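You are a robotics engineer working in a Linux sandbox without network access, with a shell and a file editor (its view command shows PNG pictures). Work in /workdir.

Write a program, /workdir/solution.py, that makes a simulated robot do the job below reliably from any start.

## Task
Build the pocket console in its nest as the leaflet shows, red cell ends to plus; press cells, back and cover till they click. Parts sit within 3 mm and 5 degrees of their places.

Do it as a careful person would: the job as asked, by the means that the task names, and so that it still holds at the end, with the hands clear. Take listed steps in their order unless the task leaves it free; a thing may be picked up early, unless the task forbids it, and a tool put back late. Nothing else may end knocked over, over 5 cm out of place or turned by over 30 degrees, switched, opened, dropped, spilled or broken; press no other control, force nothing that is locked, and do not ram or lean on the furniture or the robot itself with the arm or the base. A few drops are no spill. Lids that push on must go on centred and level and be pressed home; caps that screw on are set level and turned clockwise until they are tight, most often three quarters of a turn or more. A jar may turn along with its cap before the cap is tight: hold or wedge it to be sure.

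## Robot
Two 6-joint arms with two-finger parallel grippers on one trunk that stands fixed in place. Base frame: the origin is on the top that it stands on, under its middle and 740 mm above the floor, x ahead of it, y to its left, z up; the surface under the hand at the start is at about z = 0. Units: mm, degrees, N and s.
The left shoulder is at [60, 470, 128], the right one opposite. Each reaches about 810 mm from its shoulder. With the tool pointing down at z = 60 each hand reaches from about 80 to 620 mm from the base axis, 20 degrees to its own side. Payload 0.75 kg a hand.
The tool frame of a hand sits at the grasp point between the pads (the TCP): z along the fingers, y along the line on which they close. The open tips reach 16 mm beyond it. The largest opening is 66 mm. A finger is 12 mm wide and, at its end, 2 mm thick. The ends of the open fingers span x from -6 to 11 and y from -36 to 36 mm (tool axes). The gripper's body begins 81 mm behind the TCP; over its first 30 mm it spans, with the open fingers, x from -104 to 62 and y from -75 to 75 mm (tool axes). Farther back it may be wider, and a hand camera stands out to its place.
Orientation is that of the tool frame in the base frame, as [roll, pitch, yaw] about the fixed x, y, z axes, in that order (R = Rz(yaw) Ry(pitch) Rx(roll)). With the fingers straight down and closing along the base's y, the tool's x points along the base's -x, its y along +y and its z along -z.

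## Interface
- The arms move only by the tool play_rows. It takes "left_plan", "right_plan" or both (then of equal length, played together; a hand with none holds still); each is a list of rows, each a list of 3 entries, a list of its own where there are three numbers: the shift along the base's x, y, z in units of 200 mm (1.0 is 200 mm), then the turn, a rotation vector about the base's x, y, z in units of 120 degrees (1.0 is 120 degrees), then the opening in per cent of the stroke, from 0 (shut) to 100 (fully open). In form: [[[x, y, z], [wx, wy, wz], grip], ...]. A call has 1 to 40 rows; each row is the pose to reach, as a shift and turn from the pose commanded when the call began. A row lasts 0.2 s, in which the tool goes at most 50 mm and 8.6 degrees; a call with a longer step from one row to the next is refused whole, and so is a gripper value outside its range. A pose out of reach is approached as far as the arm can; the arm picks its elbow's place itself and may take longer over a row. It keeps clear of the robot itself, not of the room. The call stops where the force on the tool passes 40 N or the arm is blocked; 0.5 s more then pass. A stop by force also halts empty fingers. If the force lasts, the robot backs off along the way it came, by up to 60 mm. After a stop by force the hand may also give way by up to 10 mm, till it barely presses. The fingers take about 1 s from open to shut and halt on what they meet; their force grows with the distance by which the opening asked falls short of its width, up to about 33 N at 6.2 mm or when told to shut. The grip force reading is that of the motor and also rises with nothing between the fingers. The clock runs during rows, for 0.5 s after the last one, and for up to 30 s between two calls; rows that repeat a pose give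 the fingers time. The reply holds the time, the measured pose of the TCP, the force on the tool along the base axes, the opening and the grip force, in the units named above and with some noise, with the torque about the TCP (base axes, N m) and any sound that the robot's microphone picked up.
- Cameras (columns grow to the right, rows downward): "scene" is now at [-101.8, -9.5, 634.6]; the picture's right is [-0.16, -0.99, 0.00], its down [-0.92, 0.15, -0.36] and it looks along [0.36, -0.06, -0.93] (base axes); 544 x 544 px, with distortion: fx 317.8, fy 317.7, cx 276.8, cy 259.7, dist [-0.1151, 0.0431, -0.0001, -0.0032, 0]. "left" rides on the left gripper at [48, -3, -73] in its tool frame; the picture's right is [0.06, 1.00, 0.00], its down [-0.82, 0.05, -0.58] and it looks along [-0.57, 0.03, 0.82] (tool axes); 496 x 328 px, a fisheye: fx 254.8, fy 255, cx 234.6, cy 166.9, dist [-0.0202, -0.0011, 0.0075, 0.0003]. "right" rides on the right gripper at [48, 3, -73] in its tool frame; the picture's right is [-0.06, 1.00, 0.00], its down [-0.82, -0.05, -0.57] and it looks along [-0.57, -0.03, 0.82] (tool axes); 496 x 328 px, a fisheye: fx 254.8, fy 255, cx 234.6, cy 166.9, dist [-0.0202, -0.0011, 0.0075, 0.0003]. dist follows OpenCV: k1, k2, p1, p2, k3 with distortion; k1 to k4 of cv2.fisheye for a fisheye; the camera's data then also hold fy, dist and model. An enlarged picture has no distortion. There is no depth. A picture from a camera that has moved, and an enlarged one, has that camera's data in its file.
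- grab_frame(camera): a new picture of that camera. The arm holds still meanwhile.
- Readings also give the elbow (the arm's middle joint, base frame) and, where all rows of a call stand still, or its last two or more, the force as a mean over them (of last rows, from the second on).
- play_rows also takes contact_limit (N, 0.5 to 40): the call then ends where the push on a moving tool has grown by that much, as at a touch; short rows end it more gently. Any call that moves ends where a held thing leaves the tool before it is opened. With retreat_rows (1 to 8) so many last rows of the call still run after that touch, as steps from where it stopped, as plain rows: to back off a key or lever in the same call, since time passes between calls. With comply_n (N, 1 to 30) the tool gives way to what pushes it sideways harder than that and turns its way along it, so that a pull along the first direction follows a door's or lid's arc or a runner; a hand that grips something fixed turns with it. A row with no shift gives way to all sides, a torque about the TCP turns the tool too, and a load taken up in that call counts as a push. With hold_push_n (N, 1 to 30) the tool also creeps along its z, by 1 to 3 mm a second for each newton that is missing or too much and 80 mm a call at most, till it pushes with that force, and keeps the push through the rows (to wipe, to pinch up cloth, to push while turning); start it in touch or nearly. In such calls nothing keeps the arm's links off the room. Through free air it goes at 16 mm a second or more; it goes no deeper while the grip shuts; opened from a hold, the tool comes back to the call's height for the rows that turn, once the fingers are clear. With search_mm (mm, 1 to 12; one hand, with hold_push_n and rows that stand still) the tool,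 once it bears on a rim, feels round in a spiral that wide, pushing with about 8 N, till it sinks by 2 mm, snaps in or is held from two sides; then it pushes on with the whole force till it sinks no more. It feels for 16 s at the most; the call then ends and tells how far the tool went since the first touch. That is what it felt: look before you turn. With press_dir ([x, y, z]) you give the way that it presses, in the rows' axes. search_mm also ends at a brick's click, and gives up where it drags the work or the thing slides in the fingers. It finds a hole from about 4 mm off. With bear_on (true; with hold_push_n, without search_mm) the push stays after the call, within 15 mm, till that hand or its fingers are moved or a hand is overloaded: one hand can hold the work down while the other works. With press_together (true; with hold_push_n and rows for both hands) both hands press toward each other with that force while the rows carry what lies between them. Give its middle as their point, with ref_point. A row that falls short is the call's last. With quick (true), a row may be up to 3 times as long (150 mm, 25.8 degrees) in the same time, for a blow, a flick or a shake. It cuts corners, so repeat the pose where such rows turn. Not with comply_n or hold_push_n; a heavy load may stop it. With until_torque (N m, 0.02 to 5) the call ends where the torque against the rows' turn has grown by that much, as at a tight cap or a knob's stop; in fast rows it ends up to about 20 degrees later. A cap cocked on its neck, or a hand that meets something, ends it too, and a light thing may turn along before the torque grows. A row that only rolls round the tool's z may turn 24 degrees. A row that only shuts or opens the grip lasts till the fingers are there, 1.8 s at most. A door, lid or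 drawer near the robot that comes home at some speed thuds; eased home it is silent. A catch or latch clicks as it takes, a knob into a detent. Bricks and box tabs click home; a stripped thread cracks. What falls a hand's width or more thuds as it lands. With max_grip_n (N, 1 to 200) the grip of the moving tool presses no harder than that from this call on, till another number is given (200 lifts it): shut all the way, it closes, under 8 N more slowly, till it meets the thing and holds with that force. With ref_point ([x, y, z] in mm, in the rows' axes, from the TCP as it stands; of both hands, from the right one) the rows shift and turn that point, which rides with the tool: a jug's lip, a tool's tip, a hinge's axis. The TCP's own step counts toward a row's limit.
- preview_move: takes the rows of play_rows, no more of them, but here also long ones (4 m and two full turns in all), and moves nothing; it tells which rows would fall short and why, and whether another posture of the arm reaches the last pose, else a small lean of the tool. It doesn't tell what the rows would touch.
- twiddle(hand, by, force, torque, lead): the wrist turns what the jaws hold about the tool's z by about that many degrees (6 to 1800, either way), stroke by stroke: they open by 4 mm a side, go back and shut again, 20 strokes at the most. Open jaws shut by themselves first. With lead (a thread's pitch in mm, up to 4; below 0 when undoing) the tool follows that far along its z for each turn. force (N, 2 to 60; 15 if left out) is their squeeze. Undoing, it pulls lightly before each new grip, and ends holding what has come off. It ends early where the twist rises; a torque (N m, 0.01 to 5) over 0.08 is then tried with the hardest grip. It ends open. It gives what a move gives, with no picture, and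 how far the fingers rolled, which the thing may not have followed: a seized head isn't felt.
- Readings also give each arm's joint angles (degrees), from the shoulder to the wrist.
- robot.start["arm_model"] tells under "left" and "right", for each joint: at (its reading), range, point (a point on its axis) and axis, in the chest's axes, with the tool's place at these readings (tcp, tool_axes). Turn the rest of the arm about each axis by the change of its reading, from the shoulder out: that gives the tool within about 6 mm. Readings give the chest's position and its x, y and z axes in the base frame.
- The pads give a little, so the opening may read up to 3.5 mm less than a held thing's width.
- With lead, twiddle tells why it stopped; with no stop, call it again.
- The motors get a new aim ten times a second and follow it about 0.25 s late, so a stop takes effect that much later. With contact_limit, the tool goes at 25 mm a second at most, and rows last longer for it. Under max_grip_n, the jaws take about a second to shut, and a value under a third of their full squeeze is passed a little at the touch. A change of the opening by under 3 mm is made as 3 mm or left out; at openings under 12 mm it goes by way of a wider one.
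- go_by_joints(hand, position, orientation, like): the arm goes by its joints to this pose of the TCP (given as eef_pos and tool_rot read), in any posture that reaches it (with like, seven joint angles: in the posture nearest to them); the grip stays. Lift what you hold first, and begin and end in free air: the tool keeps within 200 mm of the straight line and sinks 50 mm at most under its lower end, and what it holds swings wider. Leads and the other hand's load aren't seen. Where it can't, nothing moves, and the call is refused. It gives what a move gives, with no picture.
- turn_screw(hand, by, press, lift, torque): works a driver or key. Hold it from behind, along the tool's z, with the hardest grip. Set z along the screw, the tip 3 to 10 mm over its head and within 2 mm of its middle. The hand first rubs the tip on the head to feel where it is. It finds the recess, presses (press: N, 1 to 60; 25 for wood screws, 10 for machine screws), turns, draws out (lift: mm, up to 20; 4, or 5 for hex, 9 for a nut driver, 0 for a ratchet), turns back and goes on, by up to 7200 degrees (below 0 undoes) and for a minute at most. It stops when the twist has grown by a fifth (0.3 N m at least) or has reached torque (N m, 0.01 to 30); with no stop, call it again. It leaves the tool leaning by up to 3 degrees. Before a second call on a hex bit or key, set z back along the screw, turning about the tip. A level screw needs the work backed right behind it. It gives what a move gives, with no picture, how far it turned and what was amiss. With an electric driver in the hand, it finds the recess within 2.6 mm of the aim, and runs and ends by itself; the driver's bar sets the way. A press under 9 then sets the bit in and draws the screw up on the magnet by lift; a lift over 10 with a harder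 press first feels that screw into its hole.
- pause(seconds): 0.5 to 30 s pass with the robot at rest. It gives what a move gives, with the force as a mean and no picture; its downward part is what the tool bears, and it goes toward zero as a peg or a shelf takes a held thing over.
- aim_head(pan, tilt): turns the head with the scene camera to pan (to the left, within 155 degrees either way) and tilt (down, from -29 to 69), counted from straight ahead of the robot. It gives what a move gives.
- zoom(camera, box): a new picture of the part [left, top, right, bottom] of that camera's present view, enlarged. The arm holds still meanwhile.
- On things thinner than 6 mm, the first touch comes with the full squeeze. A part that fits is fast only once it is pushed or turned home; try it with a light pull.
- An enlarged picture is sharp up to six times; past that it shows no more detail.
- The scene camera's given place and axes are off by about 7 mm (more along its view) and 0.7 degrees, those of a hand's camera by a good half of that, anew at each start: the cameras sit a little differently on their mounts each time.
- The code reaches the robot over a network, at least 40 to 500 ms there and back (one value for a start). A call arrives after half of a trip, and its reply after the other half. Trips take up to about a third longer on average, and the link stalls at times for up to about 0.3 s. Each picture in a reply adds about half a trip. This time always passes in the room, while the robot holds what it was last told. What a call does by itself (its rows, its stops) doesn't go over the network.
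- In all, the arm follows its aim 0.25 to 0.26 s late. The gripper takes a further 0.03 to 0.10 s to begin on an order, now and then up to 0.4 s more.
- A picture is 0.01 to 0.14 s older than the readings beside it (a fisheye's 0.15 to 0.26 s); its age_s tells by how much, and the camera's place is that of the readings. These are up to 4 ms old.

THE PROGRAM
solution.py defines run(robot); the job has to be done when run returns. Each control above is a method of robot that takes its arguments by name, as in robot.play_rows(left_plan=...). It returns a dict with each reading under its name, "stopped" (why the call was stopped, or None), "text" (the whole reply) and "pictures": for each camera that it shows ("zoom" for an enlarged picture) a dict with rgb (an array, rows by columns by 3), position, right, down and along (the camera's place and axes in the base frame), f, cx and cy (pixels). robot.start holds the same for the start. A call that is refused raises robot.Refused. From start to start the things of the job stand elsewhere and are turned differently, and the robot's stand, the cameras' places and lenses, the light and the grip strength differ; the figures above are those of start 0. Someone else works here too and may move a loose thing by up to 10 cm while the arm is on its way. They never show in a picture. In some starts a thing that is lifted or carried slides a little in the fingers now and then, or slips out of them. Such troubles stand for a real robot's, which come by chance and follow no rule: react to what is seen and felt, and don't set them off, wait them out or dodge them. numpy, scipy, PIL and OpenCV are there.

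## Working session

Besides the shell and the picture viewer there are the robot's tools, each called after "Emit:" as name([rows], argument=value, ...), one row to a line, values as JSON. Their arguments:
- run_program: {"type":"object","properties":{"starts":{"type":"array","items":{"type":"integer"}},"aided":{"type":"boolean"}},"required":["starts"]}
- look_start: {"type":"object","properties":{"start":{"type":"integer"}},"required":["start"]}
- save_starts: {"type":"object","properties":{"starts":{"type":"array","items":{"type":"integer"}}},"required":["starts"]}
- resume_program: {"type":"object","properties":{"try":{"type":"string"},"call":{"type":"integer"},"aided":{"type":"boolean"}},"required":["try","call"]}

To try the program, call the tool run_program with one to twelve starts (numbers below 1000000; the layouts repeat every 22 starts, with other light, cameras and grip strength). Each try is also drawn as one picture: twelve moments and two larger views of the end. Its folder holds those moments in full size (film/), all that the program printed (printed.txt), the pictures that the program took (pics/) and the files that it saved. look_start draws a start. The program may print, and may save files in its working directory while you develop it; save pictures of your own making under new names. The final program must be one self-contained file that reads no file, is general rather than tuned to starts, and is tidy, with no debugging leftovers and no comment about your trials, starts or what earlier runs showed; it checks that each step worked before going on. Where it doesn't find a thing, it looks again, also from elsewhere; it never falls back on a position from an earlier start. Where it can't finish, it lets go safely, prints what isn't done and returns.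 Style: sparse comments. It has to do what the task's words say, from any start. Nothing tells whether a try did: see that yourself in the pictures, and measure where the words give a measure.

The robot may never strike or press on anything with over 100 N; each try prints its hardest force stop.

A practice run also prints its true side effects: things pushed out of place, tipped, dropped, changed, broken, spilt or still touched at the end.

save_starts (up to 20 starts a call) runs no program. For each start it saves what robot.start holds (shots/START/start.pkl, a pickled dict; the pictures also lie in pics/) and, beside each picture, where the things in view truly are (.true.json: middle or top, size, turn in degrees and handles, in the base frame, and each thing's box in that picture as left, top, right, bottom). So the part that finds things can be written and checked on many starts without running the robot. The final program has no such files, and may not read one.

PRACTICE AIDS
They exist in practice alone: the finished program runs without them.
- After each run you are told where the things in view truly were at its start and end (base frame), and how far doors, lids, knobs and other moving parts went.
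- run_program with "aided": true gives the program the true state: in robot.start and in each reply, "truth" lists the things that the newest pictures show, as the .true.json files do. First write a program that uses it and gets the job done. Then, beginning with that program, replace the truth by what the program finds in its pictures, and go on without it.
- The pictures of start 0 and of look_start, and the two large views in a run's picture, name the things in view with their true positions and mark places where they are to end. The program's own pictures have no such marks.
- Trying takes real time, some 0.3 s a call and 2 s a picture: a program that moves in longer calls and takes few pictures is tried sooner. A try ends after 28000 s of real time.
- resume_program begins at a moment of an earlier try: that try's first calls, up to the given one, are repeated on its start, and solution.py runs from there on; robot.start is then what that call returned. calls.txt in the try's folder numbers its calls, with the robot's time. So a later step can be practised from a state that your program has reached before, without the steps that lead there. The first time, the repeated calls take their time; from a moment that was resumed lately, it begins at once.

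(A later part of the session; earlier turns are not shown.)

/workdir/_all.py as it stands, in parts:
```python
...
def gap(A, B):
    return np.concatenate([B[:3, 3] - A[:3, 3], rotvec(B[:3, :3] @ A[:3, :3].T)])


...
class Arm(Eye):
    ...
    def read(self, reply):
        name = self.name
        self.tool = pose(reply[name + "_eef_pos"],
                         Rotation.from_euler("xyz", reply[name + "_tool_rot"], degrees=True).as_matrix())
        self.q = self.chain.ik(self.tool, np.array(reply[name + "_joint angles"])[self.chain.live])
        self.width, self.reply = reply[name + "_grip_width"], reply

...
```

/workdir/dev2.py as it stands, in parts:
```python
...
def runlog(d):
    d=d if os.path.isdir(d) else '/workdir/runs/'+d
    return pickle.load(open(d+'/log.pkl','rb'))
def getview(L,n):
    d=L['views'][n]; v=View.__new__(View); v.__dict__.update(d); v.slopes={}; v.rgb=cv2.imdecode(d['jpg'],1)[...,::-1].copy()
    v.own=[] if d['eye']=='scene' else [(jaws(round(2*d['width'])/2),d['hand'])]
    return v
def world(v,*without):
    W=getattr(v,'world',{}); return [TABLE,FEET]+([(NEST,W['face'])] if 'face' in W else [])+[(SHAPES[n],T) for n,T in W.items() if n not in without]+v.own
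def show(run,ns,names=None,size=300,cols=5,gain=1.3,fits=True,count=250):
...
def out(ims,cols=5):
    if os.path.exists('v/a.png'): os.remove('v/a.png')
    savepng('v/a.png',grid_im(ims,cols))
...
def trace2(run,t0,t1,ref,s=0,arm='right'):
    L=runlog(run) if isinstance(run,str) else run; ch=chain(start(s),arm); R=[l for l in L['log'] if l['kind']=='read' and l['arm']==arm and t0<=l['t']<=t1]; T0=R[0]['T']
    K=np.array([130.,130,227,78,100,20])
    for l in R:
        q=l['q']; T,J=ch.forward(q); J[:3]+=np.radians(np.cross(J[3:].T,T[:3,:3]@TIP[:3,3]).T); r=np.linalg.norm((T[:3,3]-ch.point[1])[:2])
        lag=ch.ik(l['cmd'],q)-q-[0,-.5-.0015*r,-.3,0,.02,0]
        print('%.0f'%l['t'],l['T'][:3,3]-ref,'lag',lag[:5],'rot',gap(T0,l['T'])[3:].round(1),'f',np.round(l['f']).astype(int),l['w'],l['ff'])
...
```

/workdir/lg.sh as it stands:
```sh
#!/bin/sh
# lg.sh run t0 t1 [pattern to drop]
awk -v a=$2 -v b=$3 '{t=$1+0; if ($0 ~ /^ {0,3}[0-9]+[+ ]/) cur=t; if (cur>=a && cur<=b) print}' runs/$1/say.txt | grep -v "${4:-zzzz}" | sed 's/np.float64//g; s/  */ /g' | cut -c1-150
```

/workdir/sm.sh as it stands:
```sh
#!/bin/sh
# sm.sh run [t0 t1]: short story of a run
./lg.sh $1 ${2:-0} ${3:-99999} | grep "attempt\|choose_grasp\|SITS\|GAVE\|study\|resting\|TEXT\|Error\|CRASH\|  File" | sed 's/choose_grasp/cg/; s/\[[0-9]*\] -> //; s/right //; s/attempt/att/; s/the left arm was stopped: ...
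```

```bash
cd /workdir && ./sm.sh 020_start16 | head -60; echo ------; ./sm.sh 020_start3 | tail -32
```

```text
 15+28 #18 study speaker [ 178.12 -158.75 10.05] !! the hand has no view of [160. -25. 0.]
 44+28 #24 study speaker [ 200.92 -272.75 10.05] !! the hand has no view of [158. -26. 0.]
 72+29 #30 study speaker [ 173.35 -155.48 19.77] !! the hand has no view of [158. -26. -0.]
 100+29 #36 study speaker [ 196.12 -281.15 10.05] !! the hand has no view of [158. -26. -0.]
 160+25 #54 study teal key [ 57.02 -345.32 9.84] !! the hand has no view of [158. -26. -0.]
 185+28 #60 study teal key [ 59.42 -339.32 9.84] !! the hand has no view of [158. -25. -0.]
 213+28 #66 study teal key [ 54.62 -351.32 9.84] !! the hand has no view of [158. -25. -0.]
 272+26 #84 study orange key [ 142.25 -273.03 9.97] !! the hand has no view of [158. -25. -0.]
 298+28 #90 study orange key [ 168.65 -223.83 9.97] !! the hand has no view of [158. -25. -0.]
 326+28 #96 study orange key [ 168.65 -210.63 9.97] !! the hand has no view of [158. -25. -0.]
 354+43 #105 study orange key [276.84 400.88 10.32] False
 433+17 #119 study orange key [ 142.17 -274.41 9.8 ] True
 460+18 #131 study cross key [ 187.52 -280.47 9.08] True
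 487+19 #143 study speaker [ 168.6 -161.29 8.9 ] True
 506+0 #143 cg speaker (grip18/2.4 <0.9 -0.2 1.5 l135> 26)
 540+0 #147 resting speaker <99.9 -196.3 4.4 l11>
 478+82 #148 att speaker None
 559+17 #154 study speaker [ 101.54 -195.03 9.16] True
 576+0 #154 cg speaker (grip12/6.7 <0.0 0.0 5.4 l180> 20)
 559+39 #156 att speaker !! the speaker was not gripped
 604+18 #165 study speaker [ 100.21 -194.06 6.97] True
 623+0 #165 cg speaker (grip12/6.7 <0.0 0.0 5.4 l180> 20)
 688 #177 SITS speaker 1.11 [ 0.07 0.85 1.11 -0.05 0.06 -0. ] [0.98, 0.97]
 604+84 #177 att speaker True
 695+17 #189 study teal key [ 56.92 -342.75 8.9 ] True
 712+0 #189 cg teal key (grip12.6/8.5 <1.0 -0.3 7.2 l142> 21)
 743+0 #193 resting teal key <97.7 -204.8 3.0 l0>
 688+74 #194 att teal key None
 762+21 #200 study teal key [ 98.26 -202.15 9.38] True
 783+0 #200 cg teal key (grip12.6/8.5 <0.0 0.0 6.9 l180> 21)
 847 #212 SITS teal key 1.1 [ 0.08 -0.48 1.1 -2.47 -0.85 0. ] [0.71, 0.7]
 762+85 #212 att teal key True
 847+0 #212 cg orange key (grip12.6/8.5 <1.0 0.0 7.2 l142> 21)
 873+0 #216 resting orange key <150.7 -254.1 2.9 l0>
 847+45 #217 att orange key None
 892+20 #223 study orange key [ 151.36 -253.34 8.77] True
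 912+0 #223 cg orange key (grip12.6/9.6 <0.0 0.0 8.2 l180> 21)
 995 #235 SITS orange key 1.51 [-0.49 0.69 1.51 1.78 2.52 -0. ] [0.62, 0.65]
 892+103#235 att orange key False
1004 #239 SITS orange key 1.42 [ 0.51 -0.44 1.28 2.14 4.47 -0. ] [0.86, 0.85]
1004+0 #239 cg orange key (grip12.6/9.6 <-0.1 -0.2 8.2 l170> 21)
 995+39 #241 att orange key !! the fingers did not get round the orange key
1041+22 #250 study orange key [160.5 29.98 23.35] True
1075 #254 SITS orange key 1.71 [ 0.89 -0.27 0.41 -0.1 5.98 0. ] [0.25, 0.82]
1075+0 #254 cg orange key (grip12.6/9.6 <0.0 0.0 8.2 l180> 17)
1041+64 #256 att orange key !! the fingers did not get round the orange key
GAVE UP orange key the fingers did not get round the orange key
1112+0 #256 cg cross key (grip25/9.4 <0.5 0.0 8.0 l160> 33)
1112+32 #261 att cross key !! the face is not made out
1147+0 #261 resting cross key <96.8 -259.0 2.8 l0>
1172+19 #271 study cross key [ 97.87 -258.31 8.56] True
1190+0 #271 cg cross key (grip25/9.4 <0.5 0.0 8.0 l160> 33)
1172+56 #276 att cross key !! the face is not made out
1230+0 #276 resting cross key <97.1 -259.5 2.8 l0>
1254+18 #286 study cross key [ 96.72 -258.47 8.38] True
1272+0 #286 cg cross key (grip25/9.4 <0.0 0.5 8.0 l160> 33)
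1254+51 #291 att cross key !! the face is not made out
1308+0 #291 resting cross key <96.9 -259.7 2.8 l0>
1335+19 #301 study cross key [ 97.4 -258.99 8.75] True
1353+0 #301 cg cross key (grip25/9.4 <-0.5 0.0 8.0 l160> 33)
------
 964+22 #230 study oval pad [ 162.38 -118.51 9.66] False
 985+26 #236 study oval pad [ 176.78 -125.71 9.66] False
1011+26 #242 study oval pad [ 163.58 -135.31 9.66] False
1037+11 #242 study oval pad [318.79 115.59 20.08] !! the left hand has no view of [319. 116. 20.]
1050+15 #249 study oval pad [ 217.37 -274.53 9.67] False
1077+15 #257 study oval pad [ 188.29 -330.65 9.64] False
1100+10 #264 study oval pad [156.35 -99.74 9.62] False
1119+23 #271 study oval pad [153.33 -99.75 9.6 ] False
1154+18 #278 study oval pad [ 161.36 -120.49 10.18] False
1177+24 #285 study oval pad [126.28 7.51 10.18] False
1210+0 #286 study oval pad [331.41 -3.52 10.17] !! the hand has no view of [331. -4. 10.]
1214+0 #287 study oval pad [329.41 52.48 10.17] !! the hand has no view of [329. 52. 10.]
 964+250#287 att oval pad !! the arm cannot reach [158. 30. 275.]
1220+17 #302 study oval pad [ 162.33 -118.63 9.57] False
1237+23 #308 study oval pad [ 176.73 -125.83 9.57] False
1260+12 #310 study oval pad [ 217.53 -272.23 9.57] False
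1272+3 #310 study oval pad [318.74 115.6 20.16] !! the left hand has no view of [319. 116. 20.]
1296+18 #320 study oval pad [ 156.28 -100.6 9.59] False
1319+19 #327 study oval pad [154.28 -99.6 9.56] False
1345+14 #334 study oval pad [ 161.43 -122.35 10.13] False
1365+24 #341 study oval pad [126.45 7.64 10.12] False
1398+0 #342 study oval pad [332.42 -2.53 10.09] !! the hand has no view of [332. -3. 10.]
1402+4 #343 study oval pad [329.42 61.47 10.09] !! the left hand has no view of [329. 61. 10.]
1417+25 #350 study oval pad [155.42 133.47 10.09] False
1450+14 #357 study oval pad [186.11 145.38 10.55] False
1470+19 #364 study oval pad [165.9 239.22 10.6 ] True
1490+0 #364 cg left oval pad !! there is no way to take hold of the oval pad
1220+269#364 att oval pad !! there is no way to take hold of the oval pad
GAVE UP oval pad there is no way to take hold of the oval pad
1500+0 #364 cg round pad (grip25.1/5 <0.0 0.0 3.9 l180> 33)
1555 #376 SITS round pad 1.03 [-1.09 0.97 1.03 0.25 0.15 -1.68] [0.9, 0.9]
1500+55 #376 att round pad True
```

```bash
cd /workdir && ./lg.sh 020_start16 0 75 | head -40; echo ...; ./lg.sh 020_start16 350 480 | head -50; cat runs/020_start16/calls.txt | head -60 | cut -c1-200
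```

```text
start 16 /workdir/runs/020_start16
 0 #2 obs scene face 0.84 348 [-6.16 0.25 0.73 0.85 0.39 0.6 ] [ 0.14 0.08 -0.34]
 0 #4 obs scene key tray 0.88 389 [ 1.72 -1.34 -0.28 0.57 0.1 0.57] [ 0.29 -0.28 -0.92]
 0 #6 obs scene board tray 0.81 326 [-2.4 -0.49 1.28 0.16 -0.15 -1.08] [ 0.07 0.05 -0.2 ]
 15 #7 obs scene face 0.78 348 [ 0.1 -0.09 -0.5 0.14 0.23 0.09] [-0.03 0.07 0.17]
 15 #8 obs scene key tray 0.71 386 [ 0.36 -0.51 -0.43 0.17 0.03 0.05] [-0.17 0.28 0.24]
 15 #9 obs scene board tray 0.82 326 [-0.2 0.29 0.25 -0.03 -0.15 -0.04] [ 0.02 -0.02 0. ]
 0+15 #9 look_round [4] -> None
 33 #16 obs right key tray 0.65 276 [ 6.28 15.96 0.58 -0.86 -1.77 0.04] [-0.23 -1.08 0.23]
 39 #17 obs right key tray 0.82 298 [ 1.85 -11.22 0.1 0.03 -3.11 -0.8 ] [ 0.17 1.19 -0.16]
 44 #18 obs right face 0.77 401 [-6.67 4.68 3.03 1.07 -1.58 -0.45] [ 0.05 -0.17 0.09]
 15+28 #18 calibrate right [5] -> !! the right hand has no view of [160. -25. 0.]
 15+28 #18 study speaker [ 178.12 -158.75 10.05] [5] -> !! the right hand has no view of [160. -25. 0.]
 62 #22 obs right key tray 0.78 268 [-0.75 -0.21 2.33 0.22 -0.35 -0.32] [ 0.63 0.17 -1.4 ]
 68 #23 obs right key tray 0.83 302 [ 0.4 -2.72 -0.99 -0.14 -0.38 -0.21] [ 0.04 1.34 -0.31]
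 72 #24 obs right face 0.76 404 [ 0.14 1.35 0.18 0.46 0.05 -0.1 ] [-0.05 0.03 -0.15]
 44+28 #24 calibrate right [6] -> !! the right hand has no view of [158. -26. 0.]
 44+28 #24 study speaker [ 200.92 -272.75 10.05] [6] -> !! the right hand has no view of [158. -26. 0.]
 72+29 #30 calibrate right [6] -> !! the right hand has no view of [158. -26. -0.]
 72+29 #30 study speaker [ 173.35 -155.48 19.77] [6] -> !! the right hand has no view of [158. -26. -0.]
 0+156#42 locate speaker [33] -> !! the right hand has no view of [158. -26. -0.]
 0+478#131take_stock [98] -> None
...
 350 #95 obs right key tray 0.86 289 [ 0.41 -0.17 -0.3 0.13 0.02 0.03] [-0.14 0.18 0.13]
 354 #96 obs right face 0.77 404 [ 0.09 0.47 -0.47 0.35 -0.07 -0.06] [-0.15 -0.21 0.56]
 372 #100 obs left board tray 0.89 294 [ 3.49 -8.35 0.74 -1.46 1.78 2.43] [-0.48 0.2 -0.28]
 379 #101 obs left board tray 0.93 268 [-1. -0.12 -1.42 0.24 0.32 -0.12] [-0.21 0.21 0.31]
 383 #102 obs left face 0.85 391 [ 4.33 0.17 3.51 0.04 0.46 -0.24] [-0.18 0.49 -0.5 ]
 390 #103 obs left face 0.79 321 [-0.59 -0.49 -0.59 0.4 0.21 -0.18] [ 0.21 0.41 -0.14]
 358+32 #103 calibrate left [6] -> None
 354+43 #105 study orange key [276.84 400.88 10.32] [8] -> False
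 415 #109 obs right key tray 0.76 268 [ 0.12 -0.37 0.4 0.1 0.12 0.26] [-0.22 0.12 0.15]
 421 #110 obs right key tray 0.85 281 [-0.47 0.9 -0.51 0.07 0.12 -0. ] [ 0.13 -0.67 0.61]
 425 #111 obs right face 0.76 408 [ 0.07 -0.18 -0.63 0.2 0.09 0.13] [ 0.02 -0.37 1.14]
 430 #112 obs right face 0.78 323 [ 1.66 -1.55 -0.07 -0.25 0.04 0.08] [-1.02 0.61 1.21]
 401+29 #112 calibrate right [6] -> None
 436 #114 obs right key tray 0.75 256 [-0.1 1.59 0.01 0.27 -0.2 -0.02] [-0.49 -0.32 0.84]
 441 #116 obs right key tray 0.76 268 [ 1.35 -1.28 0.03 -0.2 -0.25 -0.14] [-1.15 0.51 0.64]
 451 #118 obs right key tray 0.65 298 [-1.14 0.56 2.02 0.6 -0.31 0.15] [ 0.12 0.13 -1.28]
 433+17 #119 study orange key [ 142.17 -274.41 9.8 ] [3] -> True
 460 #120 obs scene face 0.82 354 [-0.2 0.24 -0.46 0.01 0.29 0.12] [ 0.07 -0.11 0.25]
 460 #121 obs scene key tray 0.83 353 [-0.55 0.57 0.7 -0.09 -0.06 0.11] [ 0.35 -0.43 -0.39]
 460 #122 obs scene board tray 0.83 326 [ 0.36 -0.62 0.06 -0.1 -0.01 -0.06] [ 0.04 0.14 -0.41]
 451+9 #122 look_round [1] -> None
 464 #126 obs right key tray 0.74 264 [ 0.2 0.13 -1.99 0.29 -0.3 -0.32] [-0.07 0.17 0.61]
 469 #128 obs right key tray 0.77 300 [ 1.05 -0.43 0.07 -0.21 -0.32 -0.13] [-0.74 0.34 0.41]
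 478 #130 obs right key tray 0.76 226 [-0.89 2.69 1.75 0.45 -0.33 -0.01] [ 0.15 -1.82 -1.25]
 460+18 #131 study cross key [ 187.52 -280.47 9.08] [3] -> True
 451+27 #131 locate cross key [4] -> None
 478+10 #134 look_round [1] -> None
 478+29 #143 locate speaker [4] -> None
 478+82 #148 attempt speaker [34] -> None
 478+211#177fit_in speaker [96] -> None
1 1.1 s aim_head
2 1.5 s grab_frame
3 1.8 s grab_frame
4 2.3 s zoom
5 3.6 s grab_frame
6 4.0 s zoom
7 5.0 s grab_frame
8 5.8 s zoom
9 10.8 s play_rows
10 11.7 s go_by_joints
11 14.4 s play_rows
12 15.2 s go_by_joints
13 15.4 s zoom
14 15.7 s zoom
15 15.9 s zoom
16 16.2 s zoom
17 16.5 s zoom
18 16.9 s zoom
19 17.2 s zoom
20 17.5 s zoom
21 20.2 s play_rows
22 20.4 s zoom
23 30.4 s play_rows
24 30.6 s preview_move
25 32.9 s play_rows
26 33.1 s grab_frame
27 34.3 s preview_move
28 39.2 s play_rows
29 39.4 s grab_frame
30 40.1 s preview_move
31 43.6 s play_rows
32 43.7 s grab_frame
33 48.3 s play_rows
34 48.4 s zoom
35 48.6 s zoom
36 51.4 s play_rows
37 51.5 s zoom
38 59.8 s play_rows
39 60.0 s preview_move
40 62.3 s play_rows
41 62.5 s grab_frame
42 62.7 s preview_move
43 67.6 s play_rows
44 67.8 s grab_frame
45 68.0 s preview_move
46 71.5 s play_rows
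47 71.7 s grab_frame
48 75.6 s play_rows
49 75.8 s zoom
50 76.0 s zoom
51 78.8 s play_rows
52 79.0 s zoom
53 88.2 s play_rows
54 88.3 s preview_move
55 90.8 s play_rows
56 91.0 s grab_frame
57 91.2 s preview_move
58 96.1 s play_rows
59 96.3 s grab_frame
60 96.6 s preview_move
```

View /workdir/shots/16/pics/000_scene.png

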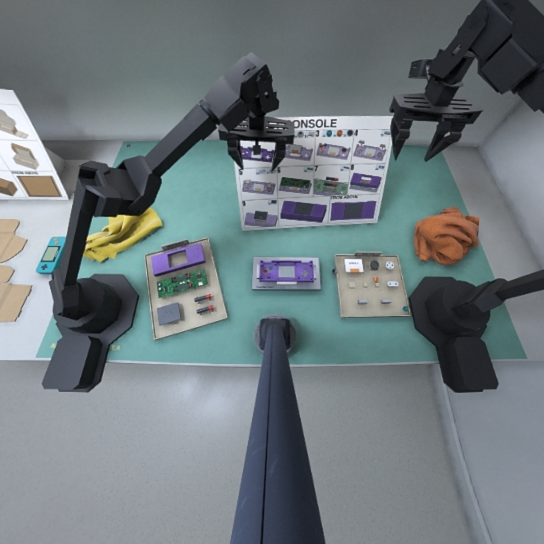

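```bash
cd /workdir && ./lg.sh 020_start16 620 700 "align\|creep" | head -40; echo ...; ./lg.sh 020_start16 783 850 "align\|creep" | head -30;  echo ...; ./lg.sh 020_start16 912 1000 "align\|creep" | head -40; ls runs/020_start16 runs/020_start16/film; tail -30 runs/020_start16/printed.txt
```

```text
 623 #164 obs right key tray 0.9 377 [-0.48 1.99 0.42 0.3 -0.2 -0.49] [ 0.4 -1.38 -0.17]
 623+0 #165 choose_grasp right speaker [0] -> (grip12/6.7 <0.0 0.0 5.4 l180> 20)
 633 #166 obs right key tray 0.79 200 [ 0.12 -0.92 -0.24 0.31 -0.3 -0.34] [ 0.18 -0.25 0.09]
 638+4 #167 guide <99.4 -193.6 8.4 l179> [4] -> -0.02 [ 0.82 -0.03 0.02] [0. 0.1 0.2]
 in hand #168 True [0.96, 0.96] [-0.03 -0.04 0.02 0.02 -0.23 -0. ] at [-0.57 -0.05 2.08] hold z 2.07 w 10.5
 644+4 #168 guide <98.8 -193.4 14.0 l179> [3] -> -0.57 [-0. -0.62 -0.57] [ 1.1 -0.2 -0.1]
 623+26 #168 pick right speaker [13] -> None
 in hand #169 True [0.95, 0.95] [ 0. 0.01 0. -0. 0.05 0. ] at [-0.57 -0.04 2.09] hold z 2.07 w 10.5
 653 #170 obs right face 0.81 235 [ 0.8 -0.66 -0.46 0.29 0.02 0.14] [-0.34 0.29 0.49]
 in hand #171 True [0.93, 0.92] [ 0.02 -0.01 -0.02 0.16 0.07 0. ] at [-0.55 -0.04 2.06] hold z 2.07 w 10.5
 660 #172 obs right face 0.81 161 [ 0.17 0.05 0.03 0.19 -0.05 -0.08] [-0.33 0.16 0.4 ]
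 in hand #173 True [0.95, 0.95] [ 0.03 -0.08 -0.03 -0.14 0.16 0. ] at [-0.53 -0.12 2.03] hold z 2.07 w 10.2
 670+5 #173 guide <145.2 19.8 27.6 l180> [5] -> 0.15 [ 0.1 -0.76 -0.15] [-0.7 -0.1 0.3]
 676+6 #173 let_go right face [5] -> None
 649+34 #173 seat right <-16.0 47.0 22.0 l0> [25] -> None
 684 #174 obs right face 0.81 242 [-0.32 0.48 -0.23 0.15 0.23 -0.19] [-0.05 -0.2 0.55]
 688 #176 obs right face 0.72 281 [-0.58 -1.01 0.15 -0.11 0.32 -0.02] [0.25 0.59 0.39]
 688 #177 SITS speaker 1.11 [ 0.07 0.85 1.11 -0.05 0.06 -0. ] [0.98, 0.97]
 695 #178 obs scene face 0.81 326 [-0.1 0.67 -0.24 0.13 0.31 0.03] [ 0.1 -0.32 -0.09]
 695 #179 obs scene key tray 0.76 372 [-0.27 -0.49 0.04 -0.05 -0.01 -0.13] [ 0.21 0.08 -0.1 ]
 695 #180 obs scene board tray 0.83 327 [ 0.13 -0.01 0.22 -0.06 -0.05 -0.02] [ 0.08 0.08 -0.29]
 688+7 #180 look_round [1] -> None
 695+17 #189 study teal key [ 56.92 -342.75 8.9 ] [3] -> True
 688+24 #189 locate teal key [4] -> None
 688+74 #194 attempt teal key [33] -> None
 688+159#212fit_in teal key [73] -> None
...
 783 #199 obs right key tray 0.9 381 [-0.59 1.23 0.01 0.24 0.05 0.02] [ 0.19 -0.77 0.34]
 783+0 #200 choose_grasp right teal key [0] -> (grip12.6/8.5 <0.0 0.0 6.9 l180> 21)
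 792 #201 obs right key tray 0.85 227 [-0.01 -0.28 -0.27 0.5 -0.12 -0.18] [ 0.14 -0.28 0.55]
 798+4 #202 guide <98.0 -202.2 9.8 l179> [4] -> 0.25 [-0.01 0.29 -0.25] [ 0. -0.1 0.1]
 in hand #203 True [0.83, 0.84] [-0.27 -0.16 0.05 -0.02 3.45 -0.01] at [-0.42 -0.15 1.64] hold z 1.58 w 11.5
 804+4 #203 guide <98.2 -202.4 15.0 l179> [3] -> -0.58 [ 0.26 -0.94 -0.58] [ 1. -0.2 -0.1]
 783+26 #203 pick right teal key [15] -> None
 in hand #204 True [0.85, 0.86] [-0.06 0.03 -0.01 -0.09 -0.1 0.01] at [-0.48 -0.12 1.63] hold z 1.58 w 11.5
 816 #205 obs right face 0.78 295 [-0.35 0.61 0.46 0.19 0.51 -0.12] [ 0.31 -0.54 0.1 ]
 in hand #206 True [0.76, 0.76] [ 0.14 0.03 -0.11 0.4 -3.16 -0. ] at [-0.33 -0.09 1.51] hold z 1.58 w 11.5
 822 #207 obs right face 0.79 263 [ 0.03 -0.2 -0.18 0.31 0.36 0.01] [ 0.2 -0.19 0.24]
 in hand #208 True [0.74, 0.74] [-0.04 -0.03 0.05 -0.12 -0.55 0. ] at [-0.37 -0.12 1.56] hold z 1.58 w 11.5
 826+5 #208 guide <169.9 14.8 23.5 l180> [5] -> 0.39 [ 0.27 0.67 -0.39] [-0.6 -0.3 0.3]
 831+7 #208 let_go right face [6] -> None
 809+30 #208 seat right <9.0 42.0 16.8 l0> [19] -> None
 843 #209 obs right face 0.79 317 [-0.2 -1. -0.52 -0.04 0.29 0.05] [0.25 0.45 0.69]
 847 #211 obs right face 0.75 310 [ 0.6 0.75 0.84 0.51 0.02 -0.46] [-0.24 -0.15 -0.13]
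 847 #212 SITS teal key 1.1 [ 0.08 -0.48 1.1 -2.47 -0.85 0. ] [0.71, 0.7]
 847+0 #212 choose_grasp right orange key [0] -> (grip12.6/8.5 <1.0 0.0 7.2 l142> 21)
 847+26 #215 pick right orange key [14] -> None
 in hand #216 True [0.84, 0.84] [ 0.01 0.02 0.02 0.01 0.26 -0. ] at [ 1.29 -0.1 0.28] hold z 0.28 w 11.8
 847+45 #217 attempt orange key [26] -> None
 847+258#256fit_in orange key [110] -> !! the fingers did not get round the orange key
GAVE UP orange key the fingers did not get round the orange key
...
 912 #222 obs right key tray 0.82 269 [-0.68 1.51 0.63 0.28 -0.2 -0.14] [ 0.25 -0.6 -0.42]
 912+0 #223 choose_grasp right orange key [0] -> (grip12.6/9.6 <0.0 0.0 8.2 l180> 21)
 934 #224 obs right key tray 0.82 225 [ 0.04 -0.75 -0.77 0.57 -0.16 0. ] [0.13 0.17 0.33]
 938+5 #225 guide <151.7 -252.9 11.1 l179> [5] -> -0.28 [ 0.3 -1.43 0.28] [0. 0.2 0.3]
 in hand #226 True [0.86, 0.87] [ 0. -0.07 -0.08 -0.33 0.03 -0. ] at [ 1.69 -0.04 2.47] hold z 2.56 w 11.8
 945+4 #226 guide <151.5 -251.1 16.0 l179> [3] -> -0.57 [-0.43 -1.92 -0.57] [ 0.6 -0.5 -0.2]
 912+38 #226 pick right orange key [14] -> None
 in hand #227 True [0.86, 0.87] [-0.01 -0.05 0.03 0.38 -0.12 0. ] at [ 1.68 -0.09 2.5 ] hold z 2.56 w 11.8
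 955 #228 obs right face 0.85 242 [ 0.13 -0.3 -0.17 0.35 -0. -0.12] [-0.01 0.26 0.44]
 in hand #229 True [0.88, 0.89] [ 0.02 -0.03 -0.02 0.24 -0.1 0. ] at [ 1.69 -0.12 2.48] hold z 2.56 w 11.8
 963 #230 obs right face 0.85 243 [ 0.2 0.25 -0.04 0.23 -0.12 -0.11] [-0.15 -0.01 0.43]
 in hand #231 True [0.87, 0.87] [-0.03 0.02 -0.02 -0.2 -0.23 -0. ] at [ 1.67 -0.1 2.46] hold z 2.56 w 11.8
 969+12 #231 guide <162.1 31.4 24.3 l179> [11] -> 0.27 [-0.07 0.14 -0.27] [-0.8 -0.1 0.1]
 981+7 #231 let_go right face [6] -> None
 950+38 #231 seat right <1.0 57.0 16.8 l0> [29] -> None
 991 #232 obs right face 0.59 283 [-0.71 -0.29 0.48 -0.2 0.8 0.26] [ 0.39 0.19 -0.05]
 995 #234 obs right face 0.68 272 [ 0.7 1.74 -0.75 -0.12 1.54 0.46] [-0.21 -1.25 0.67]
 995 #235 SITS orange key 1.51 [-0.49 0.69 1.51 1.78 2.52 -0. ] [0.62, 0.65]
1000 #236 obs right face 0.68 297 [-2.33 -1.31 1.51 -0.63 0.51 0.59] [ 1.66 0.07 -0.81]
 995+39 #241 attempt orange key [15] -> !! the fingers did not get round the orange key
runs/020_start16:
calls.txt
film
film.png
log.pkl
pics
printed.txt
say.txt
solution.py

runs/020_start16/film:
00_0s.png
01_16s.png
02_96s.png
03_152s.png
04_229s.png
05_322s.png
06_513s.png
07_710s.png
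08_879s.png
09_1037s.png
10_1275s.png
11_1418s.png
gave up orange key the fingers did not get round the orange key
gave up cross key the face is not made out
```

```bash
cd /workdir && cat > t1.py <<'E'
exec(open('dev2.py').read())
L=runlog('020_start16')
out(show(L,[230,231,232,234,236,238],size=500,cols=3,fits=False),3)
trace2(L,962,990,np.array([162.1,31.4,24.3]),16)
E
python t1.py
```

```text
962 [-0.92  1.08  8.52] lag [ 0.17  0.91 -0.45 -0.14  0.33] rot [0. 0. 0.] f [ -2 -19  -1] 11.8 24.3
963 [0.42 0.22 8.96] lag [-0.11  0.54 -0.27 -0.03  0.29] rot [-0.2 -0.   0. ] f [ -3 -10  -2] 11.8 23.9
965 [ 0.65 -0.38  8.42] lag [ 0.17  0.99 -0.42 -0.07 -0.1 ] rot [-0.3  0.   0. ] f [ -4 -16   0] 11.8 24.0
966 [-0.82  0.64  7.24] lag [ 0.19  0.88 -0.33 -0.18 -0.06] rot [-0.3  0.1  0. ] f [ -2 -19   0] 11.8 24.2
967 [ 0.33 -0.43  7.58] lag [-0.12  0.35 -0.33 -0.05  0.24] rot [-0.5  0.1  0. ] f [ -4 -14  -2] 11.8 23.8
968 [ 0.24 -0.13  7.68] lag [ 0.2   0.64 -0.   -0.09 -0.35] rot [-0.5  0.1  0. ] f [-1 -9  2] 11.8 23.6
969 [-0.15  0.07  7.68] lag [ 0.18  0.39  0.15 -0.09 -0.26] rot [-0.5  0.1  0. ] f [ 0 -5  0] 11.8 23.8
970 [-0.24  0.22  6.17] lag [ 0.01  0.16  0.55 -0.18 -0.32] rot [-0.4  0.1  0.1] f [1 8 3] 11.8 24.2
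971 [-0.01  0.44  5.14] lag [-0.03  0.16  0.69 -0.17 -0.38] rot [-0.3  0.1  0.1] f [1 9 3] 11.8 24.4
972 [0.02 0.56 4.61] lag [ 0.04  0.19  0.79 -0.17 -0.39] rot [-0.2  0.1  0.1] f [2 8 3] 11.8 23.5
974 [-0.17 -0.35  2.31] lag [ 0.04  0.21  0.51 -0.16 -0.13] rot [-0.2  0.   0.1] f [ 2 12  4] 11.8 23.9
975 [-0.26 -0.45  1.51] lag [ 0.06  0.23  0.67 -0.17 -0.32] rot [-0.2  0.   0. ] f [1 8 4] 11.8 24.2
976 [ 0.07 -0.03  0.88] lag [ 0.08  0.27  0.91 -0.17 -0.5 ] rot [-0.1  0.   0. ] f [2 8 6] 11.8 23.6
977 [-0.02 -0.03  0.88] lag [ 0.09  0.36  0.97 -0.17 -0.64] rot [-0.1  0.   0. ] f [ 3 16 10] 11.8 23.7
978 [-0.   -0.    0.85] lag [ 0.1   0.37  0.91 -0.16 -0.5 ] rot [ 0. -0.  0.] f [ 2 14 11] 11.8 23.7
979 [-0.   -0.    0.85] lag [ 0.11  0.34  1.1  -0.17 -0.65] rot [ 0. -0.  0.] f [ 2 14 10] 11.8 24.2
980 [-0.08 -0.28  0.32] lag [ 0.1   0.39  0.88 -0.15 -0.38] rot [ 0.1 -0.1  0. ] f [ 2 18 10] 11.8 24.1
981 [ 0.04 -0.26  0.29] lag [ 0.08  0.59  0.23 -0.13  0.16] rot [ 0.2 -0.1 -0. ] f [1 6 5] 11.8 24.5
982 [ 0.53 -0.56  0.26] lag [ 0.02  0.53  0.34  0.19 -0.02] rot [ 0.  -0.3 -0. ] f [0 0 2] 15.8 0.0
984 [ 0.   -1.2   1.87] lag [-0.1   0.63 -0.3   0.07  0.22] rot [-0.2 -0.2  0. ] f [ -2 -10  -2] 15.8 0.0
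985 [ 0.16 -1.12  3.1 ] lag [-0.14  0.6  -0.4   0.07  0.25] rot [-0.3 -0.1  0.1] f [ -3 -18  -2] 15.8 0.0
986 [ 0.52 -1.04  4.13] lag [-0.09  0.51 -0.51  0.06  0.36] rot [-0.4 -0.1  0.1] f [ -3 -17  -4] 15.8 0.1
987 [ 0.76 -0.55  7.36] lag [ 0.07  0.47 -0.3   0.04  0.09] rot [-0.5 -0.   0. ] f [ -2 -17  -4] 15.8 0.1
988 [ 0.74 -0.46 21.59] lag [-0.02 -1.3   0.29  0.01 -0.2 ] rot [-1.   0.1  0.1] f [ 2 14 -2] 15.8 0.1
```

View /workdir/v/a.png

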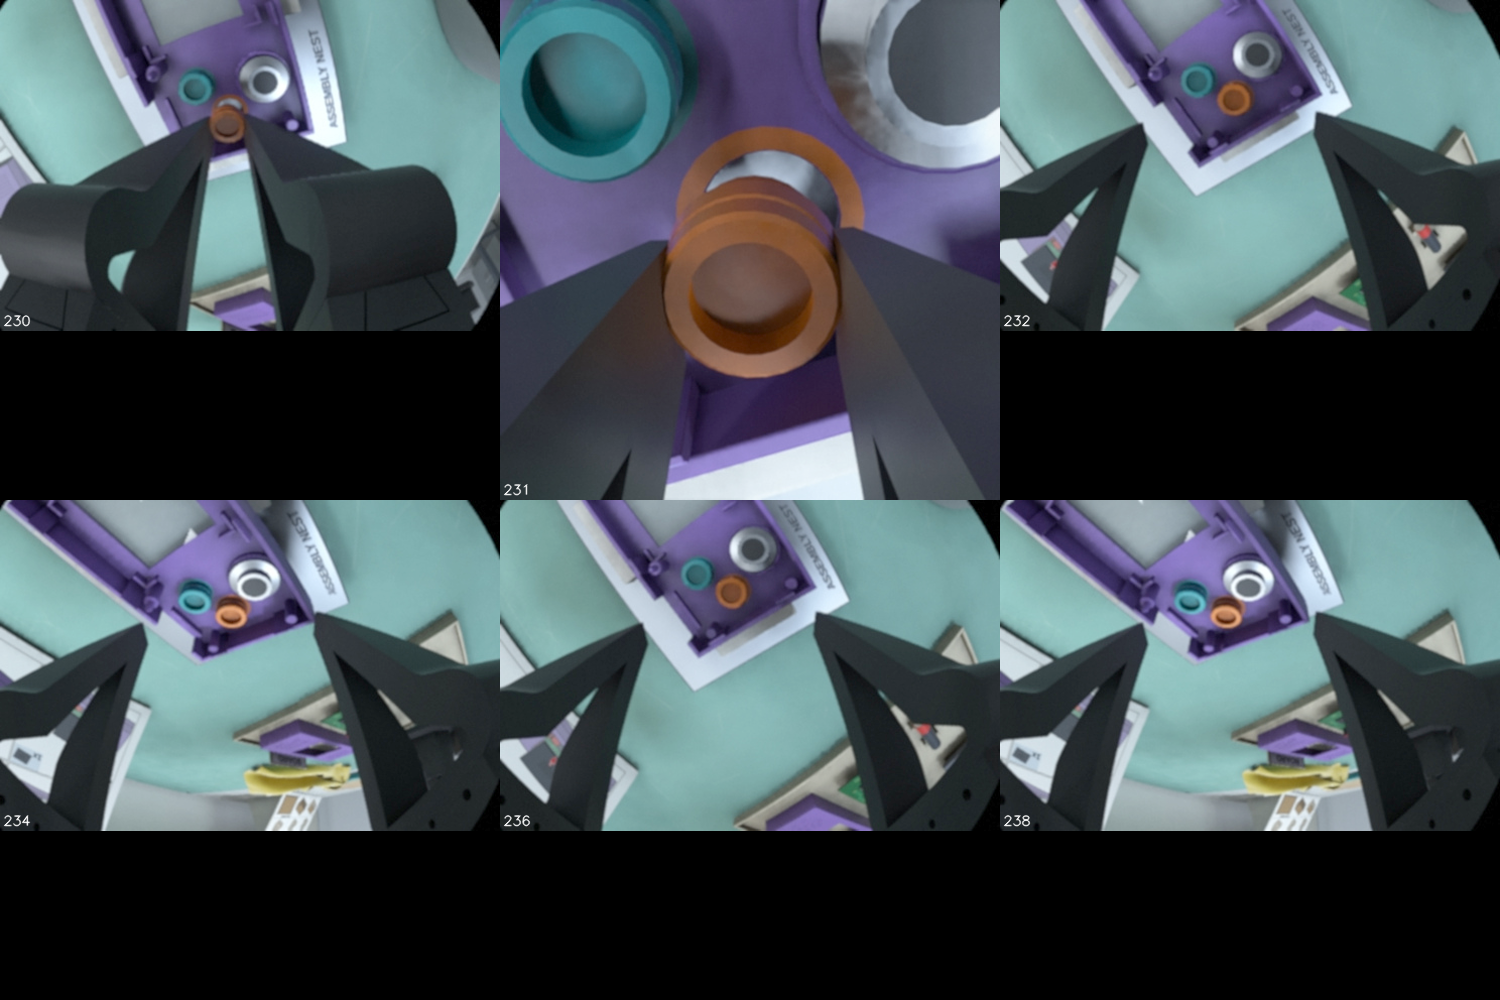

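```bash
cd /workdir && cat > t1.py <<'E'
exec(open('dev2.py').read())
L=runlog('020_start16')
W0=getview(L,228).world['face']
for l in L['log']:
    if l['kind']=='fit' and l['name']=='face' and l['t']>640:
        n=l['views'][0]; v=getview(L,n)
        if l['t']<1400: print(int(l['t']),n,v.eye,round(l['score'],2),int(l['count']),gap(W0,l['T']))
E
python t1.py | head -70; ./lg.sh 020_start16 995 1112 "align\|obs" | head -40
```

```text
652 170 right 0.81 235 [ 2.01 -0.67 -0.58  0.29  0.02  0.3 ]
660 172 right 0.81 161 [ 1.32 -0.19 -0.04  0.19 -0.05  0.09]
684 174 right 0.81 242 [ 0.69  0.11 -0.37  0.15  0.23 -0.05]
688 176 right 0.72 281 [ 0.47 -1.35  0.19 -0.11  0.32  0.09]
695 178 scene 0.81 326 [ 0.73  0.24 -0.25  0.13  0.31  0.14]
815 205 right 0.78 295 [-0.41  0.44  0.47  0.19  0.51 -0.1 ]
821 207 right 0.79 263 [-0.   -0.08 -0.28  0.31  0.36  0.02]
843 209 right 0.79 317 [-0.23 -0.89 -0.41 -0.04  0.29  0.08]
847 211 right 0.75 310 [ 0.16  0.82  0.51  0.51  0.02 -0.42]
954 228 right 0.85 242 [ 0.01 -0.2  -0.52  0.35 -0.   -0.12]
963 230 right 0.85 243 [ 0.07  0.11 -0.28  0.23 -0.12 -0.15]
990 232 right 0.59 283 [-0.79 -0.62  0.69 -0.2   0.8   0.19]
995 234 right 0.68 272 [ 0.4   1.35 -0.58 -0.13  1.54  0.43]
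999 236 right 0.68 297 [-2.03 -1.65  2.18 -0.63  0.51  0.56]
1003 238 right 0.57 278 [ 0.41  0.7   0.62 -0.09  0.6   0.58]
1019 240 right 0.72 262 [-1.25 -0.43  0.92 -0.21  0.97  0.63]
1040 242 scene 0.61 300 [-1.31 -0.99  0.14 -0.22  1.08  1.13]
1040 242 scene 0.81 306 [-3.54 -0.73  2.22  0.23  5.3   0.97]
1040 242 scene 0.82 291 [-3.98 -0.76  2.98 -0.11  5.47  0.79]
1040 242 scene 0.78 289 [-3.93 -0.71  2.92  0.11  5.46  0.89]
1040 242 scene 0.8 293 [-3.83 -0.83  2.68 -0.09  5.42  0.82]
1040 242 scene 0.74 352 [-3.7  -0.78  2.52  0.01  5.32  0.88]
1040 242 scene 0.79 293 [-3.62 -0.77  2.26  0.23  5.4   0.96]
1040 242 scene 0.57 128 [-3.01 -0.46  2.23  0.64  2.25  1.17]
1040 242 scene 0.81 294 [-3.55 -0.73  2.18  0.32  5.33  0.98]
1040 242 scene 0.74 352 [-3.37 -0.79  1.86  0.18  5.27  0.93]
1040 242 scene 0.83 296 [-3.6  -0.83  2.32 -0.12  5.34  0.82]
1048 245 right 0.62 251 [-0.18 -0.71  0.23 -0.41  0.87  0.91]
1055 247 right 0.57 312 [-0.43  1.5  -0.31  0.21  0.54  0.35]
1062 249 right 0.45 217 [-2.52 -0.55  0.63  0.52  0.58  0.64]
1071 251 right 0.69 249 [-2.81 -1.74  1.81 -0.29  0.84  0.66]
1075 253 right 0.58 252 [-1.4   0.78  1.7   0.22  2.19  0.79]
1092 255 right 0.75 255 [-1.03  0.32 -2.22  0.4   1.05  0.34]
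1143 261 right 0.47 208 [-0.11  0.11  1.23  0.33  0.02  0.49]
1171 263 scene 0.41 303 [-0.44 -0.05  0.55 -0.39  0.47  1.38]
1171 263 scene 0.78 300 [-1.88 -2.18  2.1  -1.48  3.7   0.6 ]
1171 263 scene 0.8 287 [-2.05 -2.19  2.38 -1.53  3.78  0.56]
1171 263 scene 0.82 271 [-1.99 -2.17  2.34 -1.5   3.7   0.55]
1171 263 scene 0.8 288 [-1.96 -2.29  2.17 -1.85  3.77  0.41]
1171 263 scene 0.76 344 [-1.89 -2.19  2.07 -1.5   3.7   0.57]
1171 263 scene 0.8 297 [-2.03 -2.19  2.35 -1.6   3.76  0.53]
1171 263 scene 0.49 184 [-3.43 -1.1   6.14 -0.41  1.28  1.05]
1171 263 scene 0.79 299 [-2.06 -2.16  2.37 -1.51  3.8   0.57]
1171 263 scene 0.73 356 [-2.17 -2.17  2.61 -1.54  3.79  0.58]
1171 263 scene 0.8 296 [-2.08 -2.17  2.44 -1.5   3.82  0.6 ]
1227 276 right 0.49 226 [-0.33 -0.44  2.22 -0.14  0.14 -0.25]
1253 278 scene 0.72 312 [-0.75 -2.08  0.75 -0.77  2.28  0.87]
1305 291 right 0.4 238 [-0.09 -1.64  2.28  0.21 -0.16 -0.16]
1334 293 scene 0.61 300 [-0.37 -1.39 -0.28 -0.62  0.69  1.29]
1334 293 scene 0.78 288 [-0.86 -1.68 -0.78 -1.51  3.7   0.55]
1334 293 scene 0.77 291 [-0.83 -1.75 -0.89 -1.62  3.76  0.53]
1334 293 scene 0.58 245 [-1.27 -1.71 -0.45 -1.46  4.03  0.64]
1334 293 scene 0.78 302 [-1.11 -1.63 -0.32 -1.43  3.8   0.6 ]
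1334 293 scene 0.79 320 [-1.   -1.69 -0.56 -1.58  3.74  0.53]
1334 293 scene 0.78 286 [-0.86 -1.75 -0.82 -1.71  3.74  0.45]
1334 293 scene 0.51 139 [-0.9  -1.25  0.64 -0.99  0.67  0.88]
1334 293 scene 0.78 307 [-1.14 -1.68 -0.25 -1.61  3.77  0.52]
1334 293 scene 0.72 353 [-0.77 -1.74 -0.96 -1.61  3.65  0.53]
1334 293 scene 0.78 290 [-0.96 -1.73 -0.61 -1.72  3.75  0.47]
1388 306 right 0.43 207 [ 0.26 -0.82  1.4   0.72  0.28  0.57]
 995 #235 SITS orange key 1.51 [-0.49 0.69 1.51 1.78 2.52 -0. ] [0.62, 0.65]
1004 #239 SITS orange key 1.42 [ 0.51 -0.44 1.28 2.14 4.47 -0. ] [0.86, 0.85]
1004+0 #239 choose_grasp right orange key [0] -> (grip12.6/9.6 <-0.1 -0.2 8.2 l170> 21)
1022+3 #241 creep <161.4 30.6 32.0 l169> [3] -> None [ 0.37 -0.18 -0.34] [ 0.1 0. -0. ]
1025+9 #241 guide <160.6 29.8 26.1 l169> [8] -> 3.15 [-0.75 -1.63 -3.15] [-0.7 0.2 0.1]
1004+30 #241 pick right orange key [13] -> !! the fingers did not get round the orange key
 995+39 #241 attempt orange key [15] -> !! the fingers did not get round the orange key
1034+3 #241 recover [2] -> None
1037+4 #244 look_round [1] -> None
1041+22 #250 study orange key [160.5 29.98 23.35] [4] -> True
1041+22 #250 locate orange key [4] -> None
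1075 #254 SITS orange key 1.71 [ 0.89 -0.27 0.41 -0.1 5.98 0. ] [0.25, 0.82]
1075+0 #254 choose_grasp right orange key [0] -> (grip12.6/9.6 <0.0 0.0 8.2 l180> 17)
1095+1 #256 creep <160.5 30.0 31.4 l174> [1] -> None [-0.15 0.16 -0.09] [ 0.3 0. -0.1]
1096+9 #256 guide <160.0 30.1 25.5 l174> [8] -> 1.43 [-0.23 -0.76 -1.43] [-1. 0.2 0.1]
1075+29 #256 pick right orange key [11] -> !! the fingers did not get round the orange key
1041+64 #256 attempt orange key [17] -> !! the fingers did not get round the orange key
 WALL 1175 cpu 195
1105+3 #256recover [2] -> None
1112+0 #256 choose_grasp right cross key [0] -> (grip25/9.4 <0.5 0.0 8.0 l160> 33)
1112+28 #259 pick right cross key [18] -> None
 in hand #260 True [0.79, 0.78, 0.8, 0.8, 0.76, 0.81, 0.8, 0.81, 0.79, 0.77] [-0.01 0.02 0.03 0.87 0.25 1.52] at [ 1.18 -0.19 2.49] hold z 2.46 w 24.2
1112+32 #261 attempt cross key [19] -> !! the face is not made out
1112+277#306fit_in cross key [136] -> !! the face is not made out
GAVE UP cross key the face is not made out
```

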